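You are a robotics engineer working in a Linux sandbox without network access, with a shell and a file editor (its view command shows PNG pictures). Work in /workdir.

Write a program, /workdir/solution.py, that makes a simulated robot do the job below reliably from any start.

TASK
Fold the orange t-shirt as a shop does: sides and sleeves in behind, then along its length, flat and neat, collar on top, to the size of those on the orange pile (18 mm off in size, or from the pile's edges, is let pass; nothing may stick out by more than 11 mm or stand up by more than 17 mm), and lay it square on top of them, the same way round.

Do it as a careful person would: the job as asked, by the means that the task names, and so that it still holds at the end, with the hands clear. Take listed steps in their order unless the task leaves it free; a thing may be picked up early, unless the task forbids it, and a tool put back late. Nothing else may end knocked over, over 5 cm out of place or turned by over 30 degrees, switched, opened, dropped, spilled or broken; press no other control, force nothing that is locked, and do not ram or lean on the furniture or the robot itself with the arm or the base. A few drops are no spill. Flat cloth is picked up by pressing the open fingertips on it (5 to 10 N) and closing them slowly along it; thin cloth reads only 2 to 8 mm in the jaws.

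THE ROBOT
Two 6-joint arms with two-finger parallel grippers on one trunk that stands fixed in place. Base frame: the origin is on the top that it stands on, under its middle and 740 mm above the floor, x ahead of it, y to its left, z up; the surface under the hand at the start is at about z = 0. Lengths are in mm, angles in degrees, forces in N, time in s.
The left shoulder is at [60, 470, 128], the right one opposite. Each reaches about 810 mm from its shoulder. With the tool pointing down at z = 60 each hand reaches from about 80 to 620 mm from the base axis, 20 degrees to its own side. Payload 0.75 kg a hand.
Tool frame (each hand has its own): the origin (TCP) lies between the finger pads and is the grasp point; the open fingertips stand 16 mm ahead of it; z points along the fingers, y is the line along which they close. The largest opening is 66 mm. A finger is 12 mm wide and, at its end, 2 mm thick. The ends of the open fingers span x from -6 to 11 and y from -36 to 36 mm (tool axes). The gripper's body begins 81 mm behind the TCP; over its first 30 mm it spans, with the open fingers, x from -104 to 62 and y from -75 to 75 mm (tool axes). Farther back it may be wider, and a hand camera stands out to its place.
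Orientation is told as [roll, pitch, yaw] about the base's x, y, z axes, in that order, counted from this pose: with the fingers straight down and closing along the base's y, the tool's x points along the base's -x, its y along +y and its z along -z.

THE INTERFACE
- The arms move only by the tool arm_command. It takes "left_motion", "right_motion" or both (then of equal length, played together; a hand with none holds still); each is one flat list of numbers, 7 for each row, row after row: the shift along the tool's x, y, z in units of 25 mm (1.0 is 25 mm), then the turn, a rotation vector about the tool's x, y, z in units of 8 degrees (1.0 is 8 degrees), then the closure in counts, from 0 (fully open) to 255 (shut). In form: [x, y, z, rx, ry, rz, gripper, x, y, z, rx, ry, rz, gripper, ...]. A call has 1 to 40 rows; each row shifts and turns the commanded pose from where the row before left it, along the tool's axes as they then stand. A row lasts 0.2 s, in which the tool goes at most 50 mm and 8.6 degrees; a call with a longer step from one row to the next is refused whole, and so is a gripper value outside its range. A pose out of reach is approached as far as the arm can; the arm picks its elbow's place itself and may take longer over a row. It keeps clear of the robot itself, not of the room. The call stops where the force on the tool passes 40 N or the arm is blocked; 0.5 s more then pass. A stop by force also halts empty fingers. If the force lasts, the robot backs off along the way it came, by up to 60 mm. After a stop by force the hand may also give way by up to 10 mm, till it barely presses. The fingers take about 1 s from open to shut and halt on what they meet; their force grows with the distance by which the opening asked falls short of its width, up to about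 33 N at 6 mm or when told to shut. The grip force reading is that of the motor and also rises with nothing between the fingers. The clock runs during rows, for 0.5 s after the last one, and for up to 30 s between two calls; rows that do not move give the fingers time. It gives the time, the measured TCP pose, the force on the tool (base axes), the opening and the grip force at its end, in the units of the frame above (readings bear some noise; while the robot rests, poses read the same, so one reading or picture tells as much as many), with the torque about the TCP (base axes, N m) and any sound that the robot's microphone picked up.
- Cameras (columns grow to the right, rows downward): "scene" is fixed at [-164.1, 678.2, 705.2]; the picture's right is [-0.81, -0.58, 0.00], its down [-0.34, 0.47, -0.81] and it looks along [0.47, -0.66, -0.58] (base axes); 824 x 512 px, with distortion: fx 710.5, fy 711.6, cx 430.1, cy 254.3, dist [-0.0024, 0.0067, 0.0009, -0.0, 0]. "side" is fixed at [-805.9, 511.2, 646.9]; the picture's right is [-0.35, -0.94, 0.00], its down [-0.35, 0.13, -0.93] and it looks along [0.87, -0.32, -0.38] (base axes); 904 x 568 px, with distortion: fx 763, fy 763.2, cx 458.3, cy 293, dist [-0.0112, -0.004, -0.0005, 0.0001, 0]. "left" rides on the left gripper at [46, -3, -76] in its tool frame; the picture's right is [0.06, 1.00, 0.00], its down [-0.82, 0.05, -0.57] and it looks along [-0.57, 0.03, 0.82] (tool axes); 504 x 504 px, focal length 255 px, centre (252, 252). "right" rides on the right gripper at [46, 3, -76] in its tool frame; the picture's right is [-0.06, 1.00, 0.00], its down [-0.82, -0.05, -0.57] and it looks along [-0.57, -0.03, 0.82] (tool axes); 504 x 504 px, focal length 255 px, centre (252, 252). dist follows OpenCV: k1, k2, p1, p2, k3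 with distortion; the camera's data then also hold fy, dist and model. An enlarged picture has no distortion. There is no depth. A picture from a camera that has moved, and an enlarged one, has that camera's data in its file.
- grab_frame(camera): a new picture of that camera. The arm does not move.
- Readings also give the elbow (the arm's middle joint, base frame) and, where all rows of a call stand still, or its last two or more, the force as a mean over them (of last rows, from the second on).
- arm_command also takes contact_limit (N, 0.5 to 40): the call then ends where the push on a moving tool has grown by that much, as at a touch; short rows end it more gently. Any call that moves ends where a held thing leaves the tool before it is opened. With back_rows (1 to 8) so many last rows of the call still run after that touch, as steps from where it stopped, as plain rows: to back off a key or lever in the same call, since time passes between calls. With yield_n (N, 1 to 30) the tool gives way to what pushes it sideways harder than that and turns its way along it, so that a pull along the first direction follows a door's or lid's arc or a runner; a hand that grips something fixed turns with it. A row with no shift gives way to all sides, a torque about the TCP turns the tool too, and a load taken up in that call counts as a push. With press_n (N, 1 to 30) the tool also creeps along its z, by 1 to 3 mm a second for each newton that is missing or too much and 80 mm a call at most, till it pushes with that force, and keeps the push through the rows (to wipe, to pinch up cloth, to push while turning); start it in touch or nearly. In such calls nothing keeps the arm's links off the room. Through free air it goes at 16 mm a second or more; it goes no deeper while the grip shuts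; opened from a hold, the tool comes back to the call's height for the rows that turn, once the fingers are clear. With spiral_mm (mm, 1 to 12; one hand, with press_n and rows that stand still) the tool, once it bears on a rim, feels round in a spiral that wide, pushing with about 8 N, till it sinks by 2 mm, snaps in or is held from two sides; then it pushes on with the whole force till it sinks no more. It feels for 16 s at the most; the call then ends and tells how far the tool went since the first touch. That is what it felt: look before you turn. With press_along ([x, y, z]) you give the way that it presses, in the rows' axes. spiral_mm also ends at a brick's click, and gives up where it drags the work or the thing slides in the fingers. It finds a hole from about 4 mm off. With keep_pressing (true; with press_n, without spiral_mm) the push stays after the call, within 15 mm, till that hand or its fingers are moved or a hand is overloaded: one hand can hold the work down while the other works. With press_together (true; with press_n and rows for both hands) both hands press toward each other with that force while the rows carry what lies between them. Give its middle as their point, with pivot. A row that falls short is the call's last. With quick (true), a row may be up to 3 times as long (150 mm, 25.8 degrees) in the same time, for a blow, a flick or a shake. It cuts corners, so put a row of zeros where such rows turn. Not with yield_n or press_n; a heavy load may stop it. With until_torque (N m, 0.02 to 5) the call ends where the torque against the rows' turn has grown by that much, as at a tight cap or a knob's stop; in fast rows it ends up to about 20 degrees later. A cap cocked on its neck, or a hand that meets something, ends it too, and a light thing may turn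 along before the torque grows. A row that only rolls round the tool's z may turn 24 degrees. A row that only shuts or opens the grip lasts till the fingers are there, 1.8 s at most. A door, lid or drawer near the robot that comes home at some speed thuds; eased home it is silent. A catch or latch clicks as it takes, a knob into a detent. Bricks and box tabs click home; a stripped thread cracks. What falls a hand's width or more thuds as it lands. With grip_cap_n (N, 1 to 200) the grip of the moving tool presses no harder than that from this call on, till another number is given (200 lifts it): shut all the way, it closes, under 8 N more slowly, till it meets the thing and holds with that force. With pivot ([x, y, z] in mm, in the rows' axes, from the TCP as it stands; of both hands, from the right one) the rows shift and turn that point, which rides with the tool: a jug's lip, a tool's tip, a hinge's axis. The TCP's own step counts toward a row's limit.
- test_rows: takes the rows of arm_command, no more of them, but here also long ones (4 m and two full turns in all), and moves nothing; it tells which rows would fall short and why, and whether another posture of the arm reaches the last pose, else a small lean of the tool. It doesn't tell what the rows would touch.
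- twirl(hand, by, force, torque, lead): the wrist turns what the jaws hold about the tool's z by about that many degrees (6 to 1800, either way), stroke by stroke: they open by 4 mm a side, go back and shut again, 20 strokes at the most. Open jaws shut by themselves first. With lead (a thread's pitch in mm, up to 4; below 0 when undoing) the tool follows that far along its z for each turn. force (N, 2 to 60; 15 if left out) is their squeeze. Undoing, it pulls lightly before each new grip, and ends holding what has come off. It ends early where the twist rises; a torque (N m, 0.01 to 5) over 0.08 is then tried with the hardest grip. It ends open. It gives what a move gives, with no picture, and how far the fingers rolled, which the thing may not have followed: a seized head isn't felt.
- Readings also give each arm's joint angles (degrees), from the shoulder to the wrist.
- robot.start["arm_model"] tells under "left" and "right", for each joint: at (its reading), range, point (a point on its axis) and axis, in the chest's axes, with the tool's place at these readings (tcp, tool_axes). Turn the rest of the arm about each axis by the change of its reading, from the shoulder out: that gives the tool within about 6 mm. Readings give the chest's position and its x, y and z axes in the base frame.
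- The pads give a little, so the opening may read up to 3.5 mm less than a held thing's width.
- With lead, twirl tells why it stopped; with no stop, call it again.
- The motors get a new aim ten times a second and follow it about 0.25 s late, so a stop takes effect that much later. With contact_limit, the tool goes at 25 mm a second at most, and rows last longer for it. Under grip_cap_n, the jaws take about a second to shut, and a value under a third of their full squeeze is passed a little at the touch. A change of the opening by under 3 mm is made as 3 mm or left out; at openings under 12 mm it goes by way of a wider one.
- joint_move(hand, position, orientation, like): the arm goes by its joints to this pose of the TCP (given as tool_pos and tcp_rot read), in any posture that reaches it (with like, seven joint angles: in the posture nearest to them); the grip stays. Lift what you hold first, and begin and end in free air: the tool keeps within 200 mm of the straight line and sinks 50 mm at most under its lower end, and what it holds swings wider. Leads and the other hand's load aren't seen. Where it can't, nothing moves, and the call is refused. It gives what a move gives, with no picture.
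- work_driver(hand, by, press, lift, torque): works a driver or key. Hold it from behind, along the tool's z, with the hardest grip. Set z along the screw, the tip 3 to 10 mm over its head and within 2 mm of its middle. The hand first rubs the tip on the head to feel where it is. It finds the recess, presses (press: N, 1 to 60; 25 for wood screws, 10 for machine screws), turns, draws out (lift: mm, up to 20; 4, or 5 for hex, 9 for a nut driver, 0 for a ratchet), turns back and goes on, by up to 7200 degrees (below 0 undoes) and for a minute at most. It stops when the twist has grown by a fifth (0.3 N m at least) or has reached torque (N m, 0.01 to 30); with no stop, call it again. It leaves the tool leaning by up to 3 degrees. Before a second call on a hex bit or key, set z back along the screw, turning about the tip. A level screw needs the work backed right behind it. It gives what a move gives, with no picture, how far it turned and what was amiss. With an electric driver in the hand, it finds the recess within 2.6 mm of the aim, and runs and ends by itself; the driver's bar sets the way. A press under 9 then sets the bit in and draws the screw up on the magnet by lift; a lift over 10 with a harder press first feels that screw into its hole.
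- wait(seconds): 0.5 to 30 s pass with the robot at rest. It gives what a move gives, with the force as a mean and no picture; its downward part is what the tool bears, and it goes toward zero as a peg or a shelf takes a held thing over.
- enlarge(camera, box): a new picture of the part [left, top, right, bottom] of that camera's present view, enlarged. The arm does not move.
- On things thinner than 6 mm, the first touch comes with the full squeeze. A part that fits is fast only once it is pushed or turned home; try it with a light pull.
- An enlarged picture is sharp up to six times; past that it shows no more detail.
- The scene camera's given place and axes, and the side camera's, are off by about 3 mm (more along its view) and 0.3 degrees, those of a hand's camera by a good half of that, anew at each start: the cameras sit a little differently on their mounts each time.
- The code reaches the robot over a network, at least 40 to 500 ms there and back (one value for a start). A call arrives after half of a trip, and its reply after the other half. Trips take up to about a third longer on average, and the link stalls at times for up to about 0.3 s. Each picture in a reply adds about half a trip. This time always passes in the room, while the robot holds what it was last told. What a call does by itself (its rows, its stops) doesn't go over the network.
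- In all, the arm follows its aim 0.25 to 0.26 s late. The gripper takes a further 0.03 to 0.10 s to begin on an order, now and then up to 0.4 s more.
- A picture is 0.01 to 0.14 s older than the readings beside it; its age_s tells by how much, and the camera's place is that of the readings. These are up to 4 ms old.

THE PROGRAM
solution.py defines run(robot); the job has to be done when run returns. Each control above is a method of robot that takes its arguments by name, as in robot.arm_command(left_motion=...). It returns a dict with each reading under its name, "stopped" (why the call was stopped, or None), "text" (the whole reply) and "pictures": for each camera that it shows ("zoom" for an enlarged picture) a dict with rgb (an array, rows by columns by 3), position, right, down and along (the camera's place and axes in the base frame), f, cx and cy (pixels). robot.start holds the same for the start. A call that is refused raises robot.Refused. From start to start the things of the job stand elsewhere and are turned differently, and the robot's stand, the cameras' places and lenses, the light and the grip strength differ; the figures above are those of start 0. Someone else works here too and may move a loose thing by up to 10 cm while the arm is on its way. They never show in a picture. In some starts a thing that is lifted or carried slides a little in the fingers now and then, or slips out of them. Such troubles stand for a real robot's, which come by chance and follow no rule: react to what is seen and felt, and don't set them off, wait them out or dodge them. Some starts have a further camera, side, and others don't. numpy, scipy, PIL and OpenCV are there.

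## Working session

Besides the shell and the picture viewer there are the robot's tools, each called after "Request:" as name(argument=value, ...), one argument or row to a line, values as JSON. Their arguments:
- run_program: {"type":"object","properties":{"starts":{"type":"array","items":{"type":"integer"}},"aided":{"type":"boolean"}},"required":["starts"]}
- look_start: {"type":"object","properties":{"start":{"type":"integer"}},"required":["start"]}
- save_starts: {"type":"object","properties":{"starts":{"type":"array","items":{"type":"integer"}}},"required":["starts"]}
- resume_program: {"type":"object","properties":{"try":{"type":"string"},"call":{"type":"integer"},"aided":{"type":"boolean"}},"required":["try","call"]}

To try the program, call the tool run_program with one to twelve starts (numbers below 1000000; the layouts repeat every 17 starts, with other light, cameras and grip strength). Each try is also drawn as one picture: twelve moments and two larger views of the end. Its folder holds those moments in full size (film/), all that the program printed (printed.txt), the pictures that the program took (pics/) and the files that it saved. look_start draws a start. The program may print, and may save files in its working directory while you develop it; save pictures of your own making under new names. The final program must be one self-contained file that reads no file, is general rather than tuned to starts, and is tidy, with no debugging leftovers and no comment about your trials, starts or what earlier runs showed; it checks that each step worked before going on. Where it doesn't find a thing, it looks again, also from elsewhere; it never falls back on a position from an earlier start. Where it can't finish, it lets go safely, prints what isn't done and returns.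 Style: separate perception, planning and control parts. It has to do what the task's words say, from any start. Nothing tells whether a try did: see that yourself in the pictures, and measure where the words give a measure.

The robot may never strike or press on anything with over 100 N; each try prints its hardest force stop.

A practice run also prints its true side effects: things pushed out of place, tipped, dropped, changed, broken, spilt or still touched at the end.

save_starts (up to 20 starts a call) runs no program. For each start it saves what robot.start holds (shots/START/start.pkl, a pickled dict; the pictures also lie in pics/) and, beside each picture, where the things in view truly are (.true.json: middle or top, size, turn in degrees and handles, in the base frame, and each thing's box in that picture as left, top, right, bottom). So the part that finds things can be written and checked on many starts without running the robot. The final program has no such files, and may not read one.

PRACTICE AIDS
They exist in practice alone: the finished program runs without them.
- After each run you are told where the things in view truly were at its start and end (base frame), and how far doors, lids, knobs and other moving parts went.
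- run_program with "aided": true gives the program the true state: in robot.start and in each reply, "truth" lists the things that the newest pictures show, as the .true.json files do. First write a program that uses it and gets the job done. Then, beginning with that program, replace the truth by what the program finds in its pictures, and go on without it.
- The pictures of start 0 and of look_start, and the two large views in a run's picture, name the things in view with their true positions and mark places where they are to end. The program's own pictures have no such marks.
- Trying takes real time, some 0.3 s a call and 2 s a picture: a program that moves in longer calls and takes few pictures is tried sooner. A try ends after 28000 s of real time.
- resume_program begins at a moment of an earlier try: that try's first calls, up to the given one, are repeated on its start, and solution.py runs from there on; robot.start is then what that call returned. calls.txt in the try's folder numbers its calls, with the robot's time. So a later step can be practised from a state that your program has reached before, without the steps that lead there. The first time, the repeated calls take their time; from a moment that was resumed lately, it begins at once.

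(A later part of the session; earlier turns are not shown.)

```bash
cd /workdir && cat src/57_moves* src/55_site*
```

```text
# =============================================================================
# Planning: whole moves
# =============================================================================

PUSH_GAP = 30.0                              # the fingers come down so far from what they are to push
PUSH_HEIGHT, PAT_HEIGHT = 9.0, PILE_HEIGHT + 4.0


def plan_drawing_out(hand, tip, posture, line, pile):
    """The path on which one hand lifts the cloth till it hangs free and draws it out along a line."""
    end = at_height(line.point(490.0, 0.0), 75.0)
    routes, _ = laying_routes({hand: tip}, {hand: end}, line.ahead, 555.0, run_up=-65.0)
    turns = ease(np.linspace(0, 1.6, len(routes[hand]))) * wrap(bearing(end - SHOULDER[hand]) - posture[1]) * 0.7
    return plan_carry(routes, {hand: posture}, turns, pile)[0]


def plan_shaking_out(starts, span, frame, site):
    """The paths on which both hands lift the cloth, taut between them, and lay it out in a frame."""
    tips, postures = ({hand: start[k] for hand, start in starts.items()} for k in (0, 1))
    across = left_of(frame.ahead) * np.sign(frame.ahead[0]) * (span / 2 + TAUT)
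    ends = {hand: site.above(frame.centre + SIDE[hand] * across, 10.0) for hand in HANDS}
    routes, turns = laying_routes(tips, ends, frame.ahead, 360.0, 25.0)
    return plan_carry(routes, postures, turns, site.pile)[0]


def plan_lay(grasp, hand, middle, ahead, pile, floor=0.0, peels=(None,)):
    """Paths that take the shirt up and draw it out till the hands are either side of `middle`; None if the arms can't."""
    hold, axes = grasp.hold, np.array([ahead, left_of(ahead)])
    span, line = norm(grasp.points[0] - grasp.points[1]), hold.grips[0] - hold.grips[1]
    slack = np.clip(norm(line) - span, 0.0, 16.0) if hold is BY_HEM else 0.0
    arm = unit(line) @ axes * ((span + slack) / 2 + (TAUT / 2 if hold is BY_WAIST else TAUT))
    ends = {who: at_height(middle + way * arm, floor + hold.touch.height) for who, way in ((hand, 1), (OTHER[hand], -1))}
    for run_up, peel in itertools.product((hold.run_up, 15.0), peels):
        routes, turns = laying_routes(grasp.tips(hand), ends, hold.way @ axes, hold.depth, run_up, floor, peel)
        paths, cost = plan_pinch_and_carry(grasp.pinches(hand), routes, turns, pile)
        trace("lay plan", run_up, cost, turns[-1])
        if cost < AWKWARD:
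            return paths
    return None


def plan_lay_in_frame(grasp, hand, goal, pile):
    return plan_lay(grasp, hand, goal.point(*grasp.hold.grips.mean(0) - 6.0 * grasp.hold.way), goal.ahead, pile)


def plan_tuck(grasp, hand, strip, pile):
    """Paths that fold a side in where the shirt lies; None if the arms can't."""
    routes = tucking_routes(grasp.tips(hand), grasp.hold.way @ strip.axes(), grasp.hold.touch.height)
    paths, cost = plan_pinch_and_carry(grasp.pinches(hand), routes, 0.0, pile)
    trace("tuck plan", cost)
    return paths if cost < AWKWARD else None


def plan_stacking(grasp, hand, strip, pile):
    """Paths that lift the strip by its waist and lay it, doubled, on the pile; None if the arms can't."""
    middle = pile.point(WAIST_ALLOWANCE - PACKET_LENGTH / 2, 0.0)
    peels = [part * BY_WAIST.depth * strip.ahead for part in (0.8, 0.4, 0.0)]
    return plan_lay(grasp, hand, middle, pile.ahead, pile, PILE_HEIGHT, peels)


def sliding_path(tips, spins, leans):
    axes = leaned(heading(spins) * leans[:, None], spins)
    return Path(tips - TIP * axes[..., 2], axes)


def plan_drag(pile, goal, height, count=13):
    """The hand and the path that slide the pile to the goal under the open fingertips; None if there is no way."""
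    shift, leans, best = goal.centre - pile.centre, np.arange(-45.0, 46.0, 3.75), (np.inf,)
    for hand, grip, spin in itertools.product(HANDS, np.mgrid[-70:71:35.0, -60:61:30.0].reshape(2, -1).T, np.arange(0.0, 360.0, 22.5)):
        tips = at_height(np.linspace(0.0, shift, count) + pile.point(*grip), height)
        costs = pinch_cost(hand, tips[:, None], np.full((count, len(leans)), spin), np.tile(leans, (count, 1)))
        lead = grip @ pile.axes() - 25.0 * unit(shift)
        cost = costs.min(1).max() + (dot(lead, unit(shift)) / 50.0) ** 2 + (dot(lead, left_of(unit(shift))) / 25.0) ** 2
        if cost < best[0]:
            lean = ndimage.gaussian_filter1d(leans[costs.argmin(1)], 1.0, mode="nearest")
            best = cost, hand, sliding_path(tips, np.full(count, spin), lean)
    trace("drag plan", best[0], pile.local(goal.centre))
    return best[1:] or None


def sweeps(edges, facing):
    """Ways for the fingers' leading edges to pass through as many of these places as can be: count, cost, hand and path."""
    for hand, flip in itertools.product(HANDS, (1, -1)):
        tips, spins, costs = pushing_postures(hand, flip, edges, facing)
        count = np.cumprod(costs.min(1) < HARD_PUSH).sum()
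        if count > 3:
            leans = flip * ndimage.gaussian_filter1d(PUSH_LEANS[costs[:count].argmin(1)], 1.5, mode="nearest")
            yield count, costs[:count].min(1).max(), hand, sliding_path(tips[:count], spins[:count], leans)


def plan_push(site, pile, goal):
    """The hand and the path of the push that brings the pile nearest to the goal, and its shift; None if none helps."""
    wanted = goal.centre - pile.centre
    best = norm(wanted) - 4.0, None
    for way in heading(bearing(wanted) + np.arange(-60.0, 61.0, 15.0)):
        touch, facing = foot_contact(pile, way)
        shifts = np.linspace(0.0, way @ wanted, 16)[:, None] * way
        if site.room_for(pile.centre + shifts).min() > min(site.room_for(np.array([pile.centre, goal.centre])).min(), 0.0) - 12.0:
            edges = at_height(pile.centre + touch + np.vstack([-PUSH_GAP * facing, shifts]), PUSH_HEIGHT)
            for count, cost, hand, path in sweeps(edges, facing):
                rest = norm(wanted - shifts[count - 2]) + 2.0 * cost
                if rest < best[0]:
                    best = rest, (hand, path, shifts[count - 2])
    trace("push plan", pile.local(goal.centre), best[0], *([best[1][0], best[1][2] @ pile.axes().T] if best[1] else []))
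    return best[1]


def plan_pat(place, outward, overhang):
    """The hand and the path that pat in cloth which stands out over the pile's edge at this place; None if no hand can."""
    edges = at_height(place + np.linspace(overhang + 20.0, -V['pat_in'], 6)[:, None] * outward, PAT_HEIGHT)
    options = [option for option in sweeps(edges, -outward) if option[0] == len(edges)]
    return min(options, key=lambda option: option[1])[2:] if options else None


def pat_place(over, places):
    """The middle of the part of an edge that stands out most."""
    weight = np.maximum(over - over.max() + 5.0, 0.0)
    return np.clip(weight @ places / weight.sum(), *np.sort(places[[2, -3]], 0))


def home_between(found, now):
    """Where a pile that has shifted since it was found is to end: near both places, as far as that can be."""
    back = found.centre - now.centre
    return replace(now, centre=now.centre + back * min(0.5, 35.0 / max(norm(back), 1.0)))


# =============================================================================
# Planning: where to lay the cloth
# =============================================================================

MIDDLE = np.array([330.0, 0.0])              # of the table that both hands reach
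RELAYING = 3.0                               # the cost of moving the shirt in its first fold


class Reach:
    """How hard a place is for a hand: about the lean in degrees that it takes at the table, over 60 if it's too far."""
    HEIGHTS = np.arange(10.0, 611.0, 120.0)
    CLOSING_STEP = 15.0

    def __init__(self):
        self.grid = Grid((-200.0, -700.0), (900.0, 700.0), 20.0)
        self.strain = np.array([self._layer(z) for z in self.HEIGHTS])
        self.pinching = np.array([self._pinch_layer(closing) for closing in np.arange(0.0, 180.0, self.CLOSING_STEP)])

    def _pinch_layer(self, closing):
        lean, spin = (part.ravel() for part in np.meshgrid(np.arange(-52.5, 53.0, 7.5), [closing - 90.0, closing + 90.0]))
        points, cost = at_height(self.grid.points(), 0.0), np.full(self.grid.shape, np.inf)
        near = (norm(points - SHOULDER["left"]) < 800) & (points[..., 0] > 0)
        cost[near] = pinch_cost("left", points[near][:, None], spin, lean).min(1)
        return np.minimum(cost, 60.0 + 0.3 * ndimage.distance_transform_edt(np.isinf(cost)) * self.grid.step)

    def pinch(self, hand, points, closing, leeway):
        """The cost of pinches at these points that close along these bearings, give or take `leeway`."""
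        column, row = np.moveaxis(self.grid.to_pixels(points[..., :2] * [1, SIDE[hand]]), -1, 0)
        costs = []
        for off in np.arange(-leeway, leeway + 1.0, self.CLOSING_STEP):
            layer = np.round(SIDE[hand] * (closing + off) / self.CLOSING_STEP) % len(self.pinching)
            costs.append(ndimage.map_coordinates(self.pinching, [layer, row, column], order=1, mode="nearest") + (off / 30.0) ** 2)
        return np.min(costs, 0)

    def _layer(self, z):
        tips = at_height(self.grid.points(), z)
        outward = bearing(tips - SHOULDER["left"])
        most = np.interp(z, [10.0, 250.0, 450.0], [60.0, 95.0, 115.0])
        strain = np.full(self.grid.shape, np.nan)
        for lean, aside in itertools.product(np.linspace(0.0, most, 13), (0, -35, 35, -70, 70, 180)):
            todo = np.isnan(strain) & (norm(tips - SHOULDER["left"]) < 830)
            axes = leaned(heading(outward[todo] + aside) * lean, outward[todo])
            tcp = tips[todo] - TIP * axes[..., 2]
            able = joint_slack(inverse("left", tcp, axes) * [1, 1, 1, 1, 1, 0]) > 1.5
            able[able] = clearance(tcp[able], axes[able]) > 6
            strain[todo] = np.where(able, lean * 60.0 / most, np.nan)
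        beyond = ndimage.distance_transform_edt(np.isnan(strain)) * self.grid.step
        return np.where(np.isnan(strain), 58.0 + 0.5 * beyond, strain)

    def __call__(self, hand, points):
        column, row = np.moveaxis(self.grid.to_pixels(points[..., :2] * [1, SIDE[hand]]), -1, 0)
        level = (points[..., 2] - self.HEIGHTS[0]) / (self.HEIGHTS[1] - self.HEIGHTS[0])
        return ndimage.map_coordinates(self.strain, [level, row, column], order=1, mode="nearest")


def crossed_arms(line):
    """A cost for the bearing from the right hand to the left one."""
    return (np.maximum(np.abs(wrap(line - 90.0)) - 70.0, 0) / 15.0) ** 2


class Placements:
    """Many ways to lay a frame on the table, to be costed all at once."""

    def __init__(self, reach, centres, angles):
        self.reach = reach
        self.centre, self.angle = np.repeat(centres, len(angles), 0), np.tile(angles, len(centres))
        self.ahead = heading(self.angle)

    def points(self, local):
        """Points given as (along, across, height), for every placement."""
        along, across, height = np.asarray(local, float).T
        flat = self.centre[:, None] + along[:, None] * self.ahead[:, None] + across[:, None] * left_of(self.ahead)[:, None]
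        return at_height(flat, height)

    def best(self, cost):
        index = cost.argmin()
        return shirt_frame(self.centre[index], self.angle[index]), cost[index]

    def nearest(self, frame):
        return (norm(self.centre - frame.centre) + 200.0 * norm(self.ahead - frame.ahead)).argmin()

    def strain(self, hand, local):
        """The cost of reaching all of these points."""
        need = self.reach(hand, self.points(local)).max(1)
        return (need / 40.0) ** 4 + (np.maximum(need - 52.0, 0) / 3.0) ** 2

    def crossing(self, hand, grips):
        """The cost of crossed arms when `hand` has the first of two grips."""
        return crossed_arms(self.angle + bearing(SIDE[hand] * (grips[0] - grips[1])))

    def drawing(self, hand, grips, way, depth, floor=0.0):
        """The cost of drawing out cloth along `way` that `hand` holds at the first grip, the other hand at the second."""
        return self.crossing(hand, grips) + sum(
            self.strain(who, [(*(grip - way * part * depth), floor + 20 + part * depth) for part in (0, 0.5, 1)]) / 2
            for who, grip in zip((hand, OTHER[hand]), grips))


PUSH_LEANS = np.arange(4.0, 53.0, 6.0)       # the fingers point at the pile's foot, which keeps the hand off its top
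HARD_PUSH = 6.0                              # the cost of a posture that is too strained to push with


def foot_contact(pile, ways):
    """How the open fingers push the pile these ways without turning it: flat on a side, or with a corner between them.

    Returns the middle between their leading edges, from the pile's middle, and the direction in which they face.
    """
    local = ways @ pile.axes().T
    signs, slope = np.where(local < 0, -1.0, 1.0), bearing(np.abs(local))[..., None]
    facing = np.select([slope < 28.0, slope > 57.0], [np.array([1.0, 0.0]), np.array([0.0, 1.0])], unit([1.0, 1.0]))
    on_side = -np.abs(local) / np.max(np.abs(local) / (PILE_SIZE / 2), -1, keepdims=True).clip(1e-9)
    touch = np.where(facing.min(-1, keepdims=True) > 0, FULL_OPENING / 2 * facing - PILE_SIZE / 2, on_side)
    return touch * signs @ pile.axes(), facing * signs @ pile.axes()


def pushing_postures(hand, flip, edges, facing):
    """For fingers whose leading edges are at these places: the fingertips, the spins, and the cost of each lean.

    With a `flip` of -1 the hand is turned half round.
    """
    tips = edges - at_height((8.5 - 2.5 * flip) * facing, 0.0)
    spins = np.broadcast_to(bearing(facing) + 90.0 * (1 - flip), len(tips))
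    leans, spread = np.meshgrid(PUSH_LEANS, spins)
    costs = pinch_cost(hand, tips[:, None], spread, flip * leans)
    return tips, spins, costs - (leans / 25.0) ** 2 + ((leans - 22.0) / 20.0) ** 2


class Site:
    """The free part of the table, and the best places on it for each job."""

    def __init__(self, table, pile, reach):
        self.table, self.pile, self.reach = table, pile, reach
        self.grid = Grid((-400.0, -800.0), (1100.0, 800.0), 10.0)
        points = self.grid.points()
        self.to_edge = depth_inside(table, points)
        self.to_stand = np.min([norm(points) - 48.0] + [norm(points - SHOULDER[hand][:2]) - 110.0 for hand in HANDS], 0)
        self.to_things = np.minimum(self.to_stand, -depth_inside(pile.corners(), points))
        self.placements = Placements(reach, np.mgrid[130:620:16.0, -320:321:16.0].reshape(2, -1).T, np.arange(0.0, 360.0, 7.5))
        self.on_left = "left" if pile.ahead[0] > 0 else "right"      # the hand that has the shirt's left over the pile

    def above(self, place, gap):
        """The point this far above whatever lies at a place."""
        on_pile = depth_inside(self.pile.corners(30.0), place) > 0
        return at_height(place, gap + on_pile * (PILE_HEIGHT + 6.0))

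    def room_for(self, centres):
        """The room that the pile would have at these places, from the robot's stand and the table's edge."""
        rim = centres[..., None, :] + self.pile.covering(25.0) - self.pile.centre
        return np.minimum(self.grid.sample(self.to_stand, rim) - 15.0, self.grid.sample(self.to_edge, rim) - 10.0).min(-1)

    def crowding(self, points, from_things, from_edge):
        """A cost for points that are nearer than this to things or to the table's edge."""
        near = np.maximum(from_things - self.grid.sample(self.to_things, points), 0).max(-1)
        over = np.maximum(from_edge - self.grid.sample(self.to_edge, points), 0).max(-1)
        return (near / 15.0) ** 2 + (over / 15.0) ** 2

    def cloth_cost(self, along=(-np.inf, np.inf), across=(-np.inf, np.inf), from_things=18.0):
        """The cost of crowding the part of the flat shirt that lies within these limits."""
        cloth = np.vstack([PATTERN.points[::10], PATTERN_POLYGON, 0.7 * PATTERN.points[::16], 0.3 * PATTERN.points[::48]])
        cloth = np.clip(cloth, *np.array([along, across]).T)
        return self.crowding(self.placements.points(at_height(cloth, 0.0)), from_things, -5.0)

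    @cache
    def taking_cost(self, hold, hand):
        """How ill each placement suits this hold, with `hand` at its first grip."""
        cost = self.placements.crossing(hand, hold.grips)
        for who, grip in zip((hand, OTHER[hand]), hold.grips):
            points = self.placements.points([at_height(grip, 0.0)])
            cost = cost + self.reach.pinch(who, points[:, 0], self.placements.angle + hold.closing, hold.leeway)
            cost = cost + self.crowding(points, 45.0, 35.0)
        return cost

    @cache
    def laying_cost(self, hold, hand):
        """How ill each placement suits laying the shirt there by this hold, and the steps that follow."""
        cost = self.placements.drawing(hand, hold.grips, hold.way, hold.depth + 20.0)
        if hold is BY_SLEEVES:
            onward = [self.taking_cost(BY_HEM, who) for who in HANDS]
            return cost + self.cloth_cost(along=(-np.inf, 150.0)) + np.min(onward, 0)
        if hold is BY_HEM:
            onward = [self.taking_cost(side, who) + np.minimum(self.tucking_cost(side, who), self.relaying_cost(side, who))
                      for side in BY_SIDE.values() for who in HANDS]
            return cost + 1.5 * self.cloth_cost(across=(-235.0, 235.0)) + np.min(onward, 0)
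        return cost + self.finishing_cost(hold)

    def relaying_cost(self, hold, hand):
        """The cost of folding the first side in by laying the whole shirt elsewhere."""
        return self.laying_cost(hold, hand).min() + RELAYING

    @cache
    def tucking_cost(self, hold, hand):
        """The cost of folding the first side in where the shirt lies."""
        return self.placements.drawing(hand, hold.grips, hold.way, FLAP_DEPTH) + self.finishing_cost(hold)

    @cache
    def finishing_cost(self, first):
        """How ill each placement suits the steps after the fold that this hold makes."""
        side = int(first.way[1])
        second = BY_SIDE[-side]
        tucking = [self.taking_cost(second, hand) + self.placements.drawing(hand, second.grips, second.way, FLAP_DEPTH) for hand in HANDS]
        across = sorted((side * PACKET_WIDTH / 2, -side * 235.0))
        return 2.0 * self.cloth_cost(across=across) + np.min(tucking, 0) + self.strip_cost()

    @cache
    def strip_cost(self):
        """How ill each placement suits the last fold, with the pile moved beside it."""
        places = self.placements
        cost = self.taking_cost(BY_WAIST, self.on_left) + 2.0 * self.cloth_cost(across=(-PACKET_WIDTH / 2, PACKET_WIDTH / 2))
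        cost = cost + places.drawing(self.on_left, BY_WAIST.grips, BY_WAIST.way / 2, BY_WAIST.depth)
        cost = cost + (wrap(places.angle - bearing(self.pile.ahead)) / 60.0) ** 2
        good = np.argsort(cost)[:2500]
        strips = Box(places.centre[good, None], places.ahead[good, None], SHIRT_LENGTH + 20.0, PACKET_WIDTH + 20.0)
        staging = np.full(len(cost), 200.0)
        staging[good] = self.staging_costs(strips).min(1)
        return cost + staging

    @cache
    def stagings(self):
        """The best places for the pile to have the shirt laid on it with both hands: middles and costs."""
        pile = self.pile
        shifts = np.mgrid[-420:421:15.0, -420:421:15.0].reshape(2, -1).T
        places = Placements(self.reach, pile.point(*shifts.T), [bearing(pile.ahead)])
        grips = pair(WAIST_ALLOWANCE - PACKET_LENGTH / 2, BY_WAIST.grips[0, 1])
        cost = 2.0 * places.drawing(self.on_left, grips, BY_WAIST.way, BY_WAIST.depth + 30.0, PILE_HEIGHT)
        cost += norm(shifts) / 150.0 + 2.5 * (norm(shifts) > 0)
        cost += (np.minimum(self.room_for(places.centre) - min(self.room_for(pile.centre), 0.0), 0.0) / 8.0) ** 2
        best = np.argsort(cost)[:400]
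        return places.centre[best], cost[best] + self.homeward_costs(places.centre[best])

    def homeward_costs(self, centres):
        """How hard it is to push the pile straight back from these places."""
        shifts = self.pile.centre - centres
        touch, facing = foot_contact(self.pile, unit(shifts))
        costs = [[pushing_postures(hand, flip, at_height(centres + touch + part * shifts, 0.0), facing)[2].min(1)
                  for hand in HANDS for flip in (1, -1)] for part in (0.0, 0.33, 0.67, 1.0)]
        return np.minimum(np.min(costs, 1), 2 * HARD_PUSH).mean(0) * (norm(shifts) > 1.0)

    def staging_costs(self, strip):
        """The costs of those places when the pile has to get there past a strip."""
        centres, cost = self.stagings()
        room = np.min([strip.gap(replace(self.pile, centre=centres + part * (self.pile.centre - centres))) for part in (0, 0.3, 0.6)], 0)
        return cost + (np.maximum(20.0 - room, 0) / 6.0) ** 2

    def staging(self, strip):
        return replace(self.pile, centre=self.stagings()[0][self.staging_costs(strip).argmin()])

    def grasp_cost(self, grasp, hand):
        cost = sum(pinch.cost(who, self.pile) for who, pinch in grasp.pinches(hand).items())
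        return cost + crossed_arms(bearing(SIDE[hand] * (grasp.points[0] - grasp.points[1]))) + self.crowding(grasp.points, 25.0, 15.0)

    def for_shaking_out(self, span, depth=350.0):
        """Where to lay cloth held at two far corners: their middle and the way to draw it."""
        places, half = self.placements, span / 2
        cloth = [(0, across, 0) for across in np.linspace(-half, half, 7)]
        cloth += [(-part * depth, across * half, 0) for part in (0.35, 0.7, 1.0) for across in np.linspace(-1, 1, 5) * (1.05 - 0.45 * part)]
        cost = self.crowding(places.points(cloth), 15.0, -20.0) / 1.5 + self.crowding(places.points(at_height(pair(0.0, half), 0.0)), 55.0, 10.0)
        cost += self.crowding(places.points([(-0.85 * depth, across, 0) for across in (-170, 0, 170)]), 40.0, 35.0) / 2
        cost += np.min([places.strain(hand, [(-10, half, 10), (-300, 130, 10)]) + places.strain(OTHER[hand], [(-10, -half, 10), (-300, -130, 10)])
                        + places.drawing(hand, pair(0.0, half), np.array([1.0, 0.0]), depth) for hand in HANDS], 0)
        return places.best(cost)[0]

    def for_drawing_out(self, hand, length=560.0):
        """Where to draw out cloth that hangs from one hand: the place of its tail and the way to go."""
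        places, run = self.placements, length - 70.0
        cost = places.strain(hand, [(0, 0, length + 30), (run / 2, 0, length / 2), (run, 0, 80)]) / 2
        cost += places.strain(OTHER[hand], [(-20, 0, 10), (60, 60, 10), (60, -60, 10), (140, 0, 10)]) * 3
        cost += self.crowding(places.points([(along, 0, 0) for along in (0, 80, 160)]), 110.0, 100.0) / 6
        cost += self.crowding(places.points([(along, 0, 0) for along in np.linspace(200, run, 5)]), 50.0, 60.0) / 40
        cost += 2.0 * (1 - SIDE[hand] * places.ahead[:, 1]) ** 2
        return places.best(cost)[0]
```

```bash
cd /workdir && cat src/00_head* src/10_geometry* src/50_armplan*
```

```text
"""Spread a crumpled t-shirt, fold it as a shop does and lay it square on the pile.

Lengths are in mm and angles in degrees, in the robot's base frame; the table is z = 0.
The parts are: geometry, perception, planning, control, and the job that ties them together.
"""
import itertools
import re
from contextlib import suppress
from dataclasses import dataclass, replace
from functools import cache

import cv2
import numpy as np
from scipy import ndimage
from scipy.spatial import cKDTree
from scipy.spatial.transform import Rotation

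HANDS = ("left", "right")
SIDE = {"left": 1.0, "right": -1.0}
OTHER = {"left": "right", "right": "left"}
UP = np.array([0.0, 0.0, 1.0])


class Trouble(Exception):
    """A step could not be done."""


# =============================================================================
# Geometry
# =============================================================================

SHOULDER = {"left": np.array([60.0, 470.0, 128.0]), "right": np.array([60.0, -470.0, 128.0])}
UPPER_ARM, FOREARM, HAND_LENGTH, ARM_KINK = 305.9, 300.0, 200.0, 11.31
JOINT_LOW = np.array([-74.0, -98.0, 24.0, -165.0, 8.0, -168.0])
JOINT_HIGH = np.array([74.0, 66.0, 165.0, 165.0, 120.0, 168.0])
TIP = 16.0                                   # the fingertips stand this far ahead of the TCP
FULL_OPENING = 66.0
TOOL_DOWN = np.diag([-1.0, 1.0, -1.0])


def norm(v):
    return np.linalg.norm(v, axis=-1)


def dot(a, b):
    return np.sum(a * b, -1)


def unit(v):
    v = np.asarray(v, float)
    return v / np.maximum(norm(v), 1e-9)[..., None]


def heading(degrees):
    angle = np.radians(degrees)
    return np.stack([np.cos(angle), np.sin(angle)], -1)


def bearing(v):
    v = np.asarray(v, float)
    return np.degrees(np.arctan2(v[..., 1], v[..., 0]))


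def wrap(degrees):
    return (degrees + 180.0) % 360.0 - 180.0


def left_of(v):
    return np.stack([-v[..., 1], v[..., 0]], -1)


def at_height(xy, z):
    xy = np.asarray(xy, float)
    return np.concatenate([xy[..., :2], np.broadcast_to(z, xy.shape[:-1])[..., None]], -1)


def turn(axis, degrees):
    """Rotation matrices about the x (0), y (1) or z (2) axis."""
    angle = np.radians(np.asarray(degrees, float))
    i, j = (axis + 1) % 3, (axis + 2) % 3
    matrix = np.zeros(angle.shape + (3, 3))
    matrix[..., axis, axis] = 1.0
    matrix[..., i, i] = matrix[..., j, j] = np.cos(angle)
    matrix[..., j, i] = np.sin(angle)
    matrix[..., i, j] = -np.sin(angle)
    return matrix


def from_rotvec(degrees):
    return Rotation.from_rotvec(np.radians(degrees)).as_matrix()


def to_rotvec(matrix):
    return np.degrees(Rotation.from_matrix(matrix).as_rotvec())


def tool_axes(pointing, closing):
    """Tool axes (as columns) with the fingers along `pointing`, closing along `closing`."""
    z = unit(pointing)
    y = unit(closing - z * np.sum(z * closing, -1, keepdims=True))
    z = np.broadcast_to(z, y.shape)
    return np.stack([np.cross(y, z), y, z], -1)


def arm_points(hand, joints):
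    """Elbow, wrist, TCP and tool axes for these joint angles."""
    q = np.moveaxis(np.asarray(joints, float), -1, 0)
    base = turn(2, q[0])
    elbow = SHOULDER[hand] + UPPER_ARM * (base @ turn(1, q[1] + ARM_KINK))[..., 2]
    forearm = base @ turn(1, q[1] + q[2])
    wrist = elbow + FOREARM * forearm[..., 2]
    axes = forearm @ turn(2, q[3]) @ turn(1, q[4]) @ turn(2, q[5])
    return elbow, wrist, wrist + HAND_LENGTH * axes[..., 2], axes


def forward(hand, joints):
    return arm_points(hand, joints)[2:]


def inverse(hand, tcp, axes):
    """Joint angles for a tool pose, elbow up; out of reach the elbow comes out straight."""
    wrist = tcp - HAND_LENGTH * axes[..., 2] - SHOULDER[hand]
    reach = np.clip(norm(wrist), 20.0, UPPER_ARM + FOREARM)
    slope = np.degrees(np.arctan2(norm(wrist[..., :2]), wrist[..., 2]))

    def corner(near, far):
        cosine = (near ** 2 + reach ** 2 - far ** 2) / (2 * near * reach)
        return np.degrees(np.arccos(np.clip(cosine, -1, 1)))

    upper, lower = slope - corner(UPPER_ARM, FOREARM), slope + corner(FOREARM, UPPER_ARM)
    swing = bearing(wrist)
    m = np.swapaxes(turn(2, swing) @ turn(1, lower), -1, -2) @ axes
    return np.stack([swing, upper - ARM_KINK, lower - upper + ARM_KINK,
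                     np.degrees(np.arctan2(m[..., 1, 2], m[..., 0, 2])),
                     np.degrees(np.arccos(np.clip(m[..., 2, 2], -1, 1))),
                     np.degrees(np.arctan2(m[..., 2, 1], -m[..., 2, 0]))], -1)


def nearest_joints(hand, tcp, axes):
    """Joint angles that come as near to a tool pose as the arm can."""
    wrist = tcp - HAND_LENGTH * axes[..., 2] - SHOULDER[hand]
    excess = np.maximum(norm(wrist) - (UPPER_ARM + FOREARM - 5.0), 0.0)
    return np.clip(inverse(hand, tcp - unit(wrist) * excess[..., None], axes), JOINT_LOW - 0.5, JOINT_HIGH + 0.5)


def joint_slack(joints):
    """How far the tightest joint is from its end; negative where the pose can't be had."""
    return np.minimum(joints - JOINT_LOW, JOINT_HIGH - joints).min(-1)


def ease(share):
    share = np.clip(share, 0.0, 1.0)
    return share * share * (3 - 2 * share)


def depth_inside(polygon, points):
    """Signed distance of points from the sides of a convex, anticlockwise polygon."""
    inward = left_of(unit(np.roll(polygon, -1, 0) - polygon))
    return (np.asarray(points)[..., :2] @ inward.T - np.sum(polygon * inward, -1)).min(-1)


def resample(line, count):
    """Evenly spaced points along a polyline."""
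    line = np.asarray(line, float)
    run = np.r_[0.0, np.cumsum(norm(np.diff(line, axis=0)))]
    stops = np.linspace(0.0, run[-1], count)
    return np.column_stack([np.interp(stops, run, column) for column in line.T])


def spots_around(points, margin, z=0.0, step=45.0):
    """A raster of spots that covers these places and a margin round them."""
    points = np.asarray(points, float).reshape(-1, np.shape(points)[-1])[:, :2]
    low, high = points.min(0) - margin, points.max(0) + margin
    spots = np.mgrid[low[0]:high[0] + step:step, low[1]:high[1] + step:step].reshape(2, -1).T
    return at_height(spots[cKDTree(points).query(spots)[0] <= margin], z)


@dataclass
class Box:
    """A rectangle on the table; `ahead` is the unit vector along its length."""
    centre: np.ndarray
    ahead: np.ndarray
    length: float
    width: float

    def point(self, along, across):
        along, across = np.asarray(along, float), np.asarray(across, float)
        return self.centre + along[..., None] * self.ahead + across[..., None] * left_of(self.ahead)

    def axes(self):
        return np.array([self.ahead, left_of(self.ahead)])

    def local(self, points):
        return (np.asarray(points)[..., :2] - self.centre) @ self.axes().T

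    def corners(self, margin=0.0):
        return self.point(np.array([1, -1, -1, 1]) * (self.length / 2 + margin),
                          np.array([1, 1, -1, -1]) * (self.width / 2 + margin))

    def covering(self, step=50.0):
        """A raster of places on the rectangle."""
        along, across = (np.linspace(-size / 2, size / 2, int(size / step) + 2) for size in (self.length, self.width))
        return self.point(*np.meshgrid(along, across)).reshape(-1, 2)

    def gap(self, other):
        """The room between two rectangles, or between arrays of them; negative where they overlap."""
        gaps = []
        for axis in (self.ahead, left_of(self.ahead), other.ahead, left_of(other.ahead)):
            spans = (np.abs(dot(box.ahead, axis)) * box.length + np.abs(dot(left_of(box.ahead), axis)) * box.width
                     for box in (self, other))
            gaps.append(np.abs(dot(other.centre - self.centre, axis)) - sum(spans) / 2)
        return np.max(gaps, 0)

    def offset_from(self, other):
        """The distance between two rectangles' middles, and the angle from the other to this one."""
        return norm(self.centre - other.centre), wrap(bearing(self.ahead) - bearing(other.ahead))

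    def moved_like(self, before, after):
        """This rectangle after the move that took another one from `before` to `after`."""
        return replace(self, centre=after.point(*before.local(self.centre)), ahead=before.axes() @ self.ahead @ after.axes())


# =============================================================================
# Planning: arm motions
# =============================================================================

# Spheres (x, y, z, radius) that cover a hand, in its tool frame.
HAND_SPHERES = np.array([(0, 0, -50, 32), (0, 50, -98, 30), (0, -50, -98, 30), (-74, 0, -112, 33),
                         (32, 0, -100, 30), (0, 0, -145, 45), (0, 0, -200, 45)], float)
ARM_RADII = np.r_[HAND_SPHERES[:, 3], [42.0] * 4]
# Spheres that cover the camera post between the arms and the arms' feet.
STAND_SPHERES = np.array([(0, 0, 10, 52), (0, 0, 70, 45)] + [(-0.2 * (z - 70), 0, z, 30) for z in range(120, 760, 40)]
                         + [(60, side * 470, z, radius) for side in (1, -1) for z, radius in ((-30, 115), (80, 75), (160, 55))],
                         float)
AWKWARD, IMPOSSIBLE = 200.0, 1e4             # the costs of a path near the arms' limits, and of one beyond them
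TILT_STEP = 7.5
TILTS = TILT_STEP * np.stack(np.mgrid[-18:19, -18:19], -1)


def hand_spheres(tcp, axes):
    return tcp[..., None, :] + HAND_SPHERES[:, :3] @ np.swapaxes(axes, -1, -2)


def sphere_gap(centres, radii, other_centres, other_radii):
    gaps = norm(centres[..., :, None, :] - other_centres[..., None, :, :]) - radii[:, None] - other_radii
    return gaps.min((-1, -2))


def clearance(tcp, axes, pile=None):
    """The gap between a hand's body and the table, the robot's stand or the pile."""
    centres, radii = hand_spheres(tcp, axes), HAND_SPHERES[:, 3]
    gap = np.minimum(sphere_gap(centres, radii, STAND_SPHERES[:, :3], STAND_SPHERES[:, 3]), (centres[..., 2] - radii)[..., 1:].min(-1))
    if pile is not None:
        beside, above = np.maximum(-depth_inside(pile.corners(), centres), 0.0), np.maximum(centres[..., 2] - PILE_HEIGHT, 0.0)
        gap = np.minimum(gap, (np.hypot(beside, above) - radii).min(-1) + 4.0)
    return gap


def arm_spheres(hand, tcp, axes):
    """The middles of the spheres that cover a hand and its forearm."""
    elbow, wrist = arm_points(hand, inverse(hand, tcp, axes))[:2]
    forearm = wrist[..., None, :] + np.array([[0.2], [0.45], [0.7], [0.95]]) * (elbow - wrist)[..., None, :]
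    return np.concatenate([hand_spheres(tcp, axes), forearm], -2)


def arms_gap(first, second):
    return sphere_gap(first, ARM_RADII, second, ARM_RADII)


def leaned(tilt, spin):
    """Tool axes: turned by `spin` about the vertical, then the fingers swung towards the `tilt` vector."""
    tilt = np.asarray(tilt, float)
    swing = from_rotvec(at_height(-left_of(tilt), 0.0).reshape(-1, 3)).reshape(tilt.shape[:-1] + (3, 3))
    return swing @ turn(2, spin) @ TOOL_DOWN


def tilt_and_spin(axes):
    pointing = axes[:, 2]
    tilt = unit(pointing[:2]) * np.degrees(np.arccos(np.clip(-pointing[2], -1, 1)))
    return tilt, bearing(-(TOOL_DOWN @ leaned(tilt, 0.0).T @ axes)[:2, 0])


@dataclass
class Path:
    """Tool poses, close enough together to be joined by straight steps."""
    tcp: np.ndarray
    axes: np.ndarray

    def __add__(self, other):
        return Path(np.concatenate([self.tcp, other.tcp]), np.concatenate([self.axes, other.axes]))

    def at(self, index):
        """The poses at fractional indices."""
        low = np.clip(np.floor(index).astype(int), 0, len(self.tcp) - 2)
        part = (index - low)[:, None]
        twist = to_rotvec(np.swapaxes(self.axes[low], 1, 2) @ self.axes[low + 1])
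        return Path(self.tcp[low] * (1 - part) + self.tcp[low + 1] * part, self.axes[low] @ from_rotvec(twist * part))

    def stretched(self, count):
        return self.at(np.linspace(0, len(self.tcp) - 1, count))

    def effort(self, speed, turning):
        """The rows that each step takes at these limits."""
        twist = to_rotvec(np.swapaxes(self.axes[:-1], 1, 2) @ self.axes[1:])
        return np.maximum(norm(np.diff(self.tcp, axis=0)) / speed, norm(twist) / turning)


def straight_path(*poses):
    return Path(np.array([pose[0] for pose in poses]), np.array([pose[1] for pose in poses]))


def wrist_reach(joints):
    """How far the wrist is out from the shoulder's upright axis."""
    return (UPPER_ARM * np.sin(np.radians(joints[..., 1] + ARM_KINK))
            + FOREARM * np.sin(np.radians(joints[..., 1] + joints[..., 2])))


def free_path(hand, start, goal, floor=70.0):
    """A move through the air by the joints, raised where it would dip or graze the stand."""
    share = np.linspace(0.0, 1.0, 31)[:, None]
    first, last = inverse(hand, *start), inverse(hand, *goal)
    lowest = min(floor, start[0][2], goal[0][2]) - 2.0
    wanted = min(15.0, clearance(*start) - 1, clearance(*goal) - 1)
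    best = None
    for draw_in in (0.0, 10.0, 20.0, 30.0, 45.0):
        joints = first + (last - first) * share + np.sin(np.pi * share) * [0, -draw_in, 0.4 * draw_in, 0, 0, 0]
        path = Path(*forward(hand, joints))
        slack = min(path.tcp[:, 2].min() - lowest, clearance(path.tcp, path.axes).min() - wanted,
                    wrist_reach(joints).min() - 60.0)
        if best is None or slack > best[0]:
            best = slack, path
        if slack >= 0:
            break
    return best[1]


def carry_path(hand, tips, spins, first_tilt, pile, wish=np.zeros(2), partner=None):
    """Tool poses that put the fingertips along `tips`, leaning no more than reach and room demand.

    Returns the path and its cost, which is above IMPOSSIBLE where some pose can't be had.
    """
    count = len(tips)
    spins = np.broadcast_to(spins, (count,))
    axes = leaned(TILTS, 0.0) @ (TOOL_DOWN @ turn(2, spins) @ TOOL_DOWN)[:, None, None]
    tcp = tips[:, None, None] - TIP * axes[..., 2]
    slack = joint_slack(inverse(hand, tcp, axes))
    wish = np.broadcast_to(wish, (count, 2))
    cost = (norm(TILTS - wish[:, None, None]) / 45.0) ** 2 + 0.02 * np.maximum(10 - slack, 0) ** 2 + IMPOSSIBLE * (slack < 0)
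    able = slack >= 0
    gap = np.zeros(slack.shape)
    gap[able] = clearance(tcp[able], axes[able], pile)
    if partner is not None:
        others = arm_spheres(OTHER[hand], partner.tcp, partner.axes)[np.nonzero(able)[0]]
        gap[able] = np.minimum(gap[able], arms_gap(arm_spheres(hand, tcp[able], axes[able]), others) - 10)
    cost += 0.02 * np.maximum(18 - gap, 0) ** 2 + IMPOSSIBLE * (gap < 0)
    cost[0] = 100.0 * norm(TILTS - first_tilt) ** 2
    cost[0] -= cost[0].min()
    near = np.mgrid[-2:3, -2:3]
    penalty = 0.12 * (near ** 2).sum(0) ** 1.5
    for k in range(1, count):
        cost[k] += ndimage.grey_erosion(cost[k - 1], structure=-penalty, mode="constant", cval=1e9)
    cell = np.array(np.unravel_index(cost[-1].argmin(), TILTS.shape[:2]))
    total, chosen = cost[-1].min(), [TILTS[tuple(cell)]]
    for k in range(count - 2, -1, -1):
        around = np.pad(cost[k], 2, constant_values=1e9)[cell[0]:cell[0] + 5, cell[1]:cell[1] + 5] + penalty
        cell = cell + np.unravel_index(around.argmin(), (5, 5)) - 2
        chosen.append(TILTS[tuple(cell)])
    tilts = ndimage.gaussian_filter1d(np.array(chosen[::-1]), 1.0, axis=0, mode="nearest")
    tilts[0] = first_tilt
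    axes = leaned(tilts, spins)
    return Path(tips - TIP * axes[..., 2], axes), total


def pinch_cost(hand, point, spin, lean, pile=None):
    """The cost of pinching so. Both fingertips must touch, so the hand can only lean across the line of closing."""
    axes = leaned(heading(spin) * lean[..., None], spin)
    tcp = point - TIP * axes[..., 2]
    joints = inverse(hand, tcp, axes)
    slack = np.minimum(joint_slack(joints), joint_slack(inverse(hand, tcp + 50 * UP, axes)))
    gap = np.zeros(slack.shape)
    gap[slack > 0] = clearance(tcp[slack > 0], np.broadcast_to(axes, tcp.shape + (3,))[slack > 0], pile)
    cost = ((lean / 25.0) ** 2 + (joints[..., 5] / 120.0) ** 2
            + 0.02 * np.maximum(10 - slack, 0) ** 2 + 0.01 * np.maximum(18 - gap, 0) ** 2)
    return np.where(gap < 4, np.inf, cost)


@dataclass
class Pinch:
    """A place to pinch, and the bearing along which the fingers should close, give or take `leeway`."""
    point: np.ndarray
    closing: float
    leeway: float = 60.0

    def options(self, hand, pile, most=40):
        """Ways to set both fingertips down there, as arrays of costs, tilts and spins: one set for each way round the hand."""
        off, lean = (part.ravel() for part in np.meshgrid(
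            np.linspace(-self.leeway, self.leeway, 2 * int(np.ceil(self.leeway / 7.5)) + 1), np.arange(-60.0, 61.0, TILT_STEP / 2)))
        if self.point[2] < PILE_HEIGHT and depth_inside(pile.corners(), self.point) > -28.0:
            return []
        sets = []
        for flip in (0.0, 180.0):
            spin = wrap(self.closing - 90.0 + off + flip)
            cost = pinch_cost(hand, self.point, spin, lean, pile) + (off / min(self.leeway, 30.0)) ** 2
            best = np.argsort(cost)[:min(np.isfinite(cost).sum(), most)]
            if len(best):
                sets.append((cost[best], heading(spin[best]) * lean[best, None], spin[best]))
        return sorted(sets, key=lambda option: option[0][0])

    def cost(self, hand, pile):
        return min([costs[0] for costs, _, _ in self.options(hand, pile)], default=np.inf)


def pinch_pairs(pinches, pile):
    """Postures in which both hands make their pinches clear of each other, as (cost, tilt and spin by hand), the best first."""
    pairs = []
    for sets in itertools.product(*(pinches[hand].options(hand, pile, 80) for hand in HANDS)):
        spheres = []
        for hand, (_, tilts, spins) in zip(HANDS, sets):
            axes = leaned(tilts, spins)
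            spheres.append(arm_spheres(hand, pinches[hand].point - TIP * axes[..., 2], axes))
        gap = arms_gap(spheres[0][:, None], spheres[1])
        cost = sets[0][0][:, None] + sets[1][0] + 0.02 * np.maximum(32.0 - gap, 0) ** 2 + IMPOSSIBLE * (gap < 13.0)
        best = np.unravel_index(cost.argmin(), cost.shape)
        pairs.append((cost.min(), {hand: (tilts[k], spins[k]) for hand, (_, tilts, spins), k in zip(HANDS, sets, best)}))
    return sorted(pairs, key=lambda option: option[0])


def plan_carry(routes, postures, turns, pile):
    """Paths for one or both hands along their fingertip routes, and the cost of them.

    `postures` gives each hand's first tilt and spin; `turns` is how far the cloth has turned at each point.
    Hands that are close together point their fingers at each other, which keeps their bodies apart.
    """
    best = None, np.inf
    for order in itertools.permutations(routes):
        paths, total, partner = {}, 0.0, None
        for hand in order:
            (tilt, spin), found = postures[hand], (None, np.inf)
            across = (routes.get(OTHER[hand], routes[hand]) - routes[hand])[:, :2]
            inward = unit(across) * np.maximum(210.0 - norm(across), 0)[:, None] / 4.5
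            for share in (1.0, 0.5, 0.0):
                twist = (1 - share) * np.abs(turns).max()
                if share == 1.0 or (twist > 0 and found[1] > AWKWARD):
                    path, effort = carry_path(hand, routes[hand], spin + share * turns, tilt, pile, inward, partner)
                    found = min(found, (path, twist + effort), key=lambda option: option[1])
            partner = paths[hand] = found[0]
            total += found[1]
        if total < best[1]:
            best = paths, total
        if best[1] < AWKWARD / 2:
            break
    return best


def plan_pinch_and_carry(pinches, routes, turns, pile):
    """The same from two pinches that are still to be made."""
    best = None, np.inf
    for cost, postures in pinch_pairs(pinches, pile):
        if cost < min(best[1], AWKWARD) and best[1] > AWKWARD / 5:
            paths, effort = plan_carry(routes, postures, turns, pile)
            best = min(best, (paths, cost + effort), key=lambda option: option[1])
    return best


class Lookouts:
    """A stock of arm postures from which a hand's camera looks down on the table."""

    def __init__(self, calibration):
        self.stock = {}
        random = np.random.default_rng(0)
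        for hand in HANDS:
            joints = random.uniform([-72, -28, 26, -60, 25, -160], [72, 55, 140, 60, 118, 160], (120000, 6))
            _, wrist, tcp, axes = arm_points(hand, joints)
            keep = ((tcp[:, 0] > 120) & (tcp[:, 0] < 520) & (tcp[:, 2] > 170) & (axes[:, 2, 2] < -0.4)
                    & (SIDE[hand] * tcp[:, 1] > 120) & (SIDE[hand] * tcp[:, 1] < 460) & (SIDE[hand] * wrist[:, 1] > 120)
                    & (wrist_reach(joints) > 140))
            joints, tcp, axes = joints[keep][:7000], tcp[keep][:7000], axes[keep][:7000]
            keep = clearance(tcp, axes) > 40
            self.stock[hand] = (joints[keep],) + calibration.camera_on_tool(hand, tcp[keep], axes[keep])

    def quality(self, hand, points):
        """How well each posture sees each point: 0 is not at all, 1 is from straight above."""
        _, position, axes = self.stock[hand]
        sight = points - position[:, None]
        local = sight @ axes
        pixels = np.clip(local[..., :2] / np.maximum(local[..., 2:], 1.0) * 255.0 + 252.0, 0, 503).astype(int)
        window = cv2.erode(HAND_WINDOW, np.ones((13, 13), np.uint8))
        distance = norm(sight)
        return window[pixels[..., 1], pixels[..., 0]] * (0.5 - 0.5 * sight[..., 2] / distance) * (1 - distance / 5000)

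    def choose(self, hand, points, seen, now, avoid=()):
        """The posture that adds most to what is `seen` of the points, and what is seen with it."""
        joints, quality = self.stock[hand][0], self.quality(hand, points)
        gain = np.maximum(quality, seen).mean(1) + 0.15 * quality.mean(1) - 1.5e-4 * np.abs(joints - now).max(1)
        for other in avoid:
            gain -= 0.3 * np.exp(-(norm((joints - other) * [1.5, 1.5, 1, 1.5, 1, 0.5]) / 50.0) ** 2)
        best = gain.argmax()
        return joints[best], np.maximum(quality[best], seen)
```

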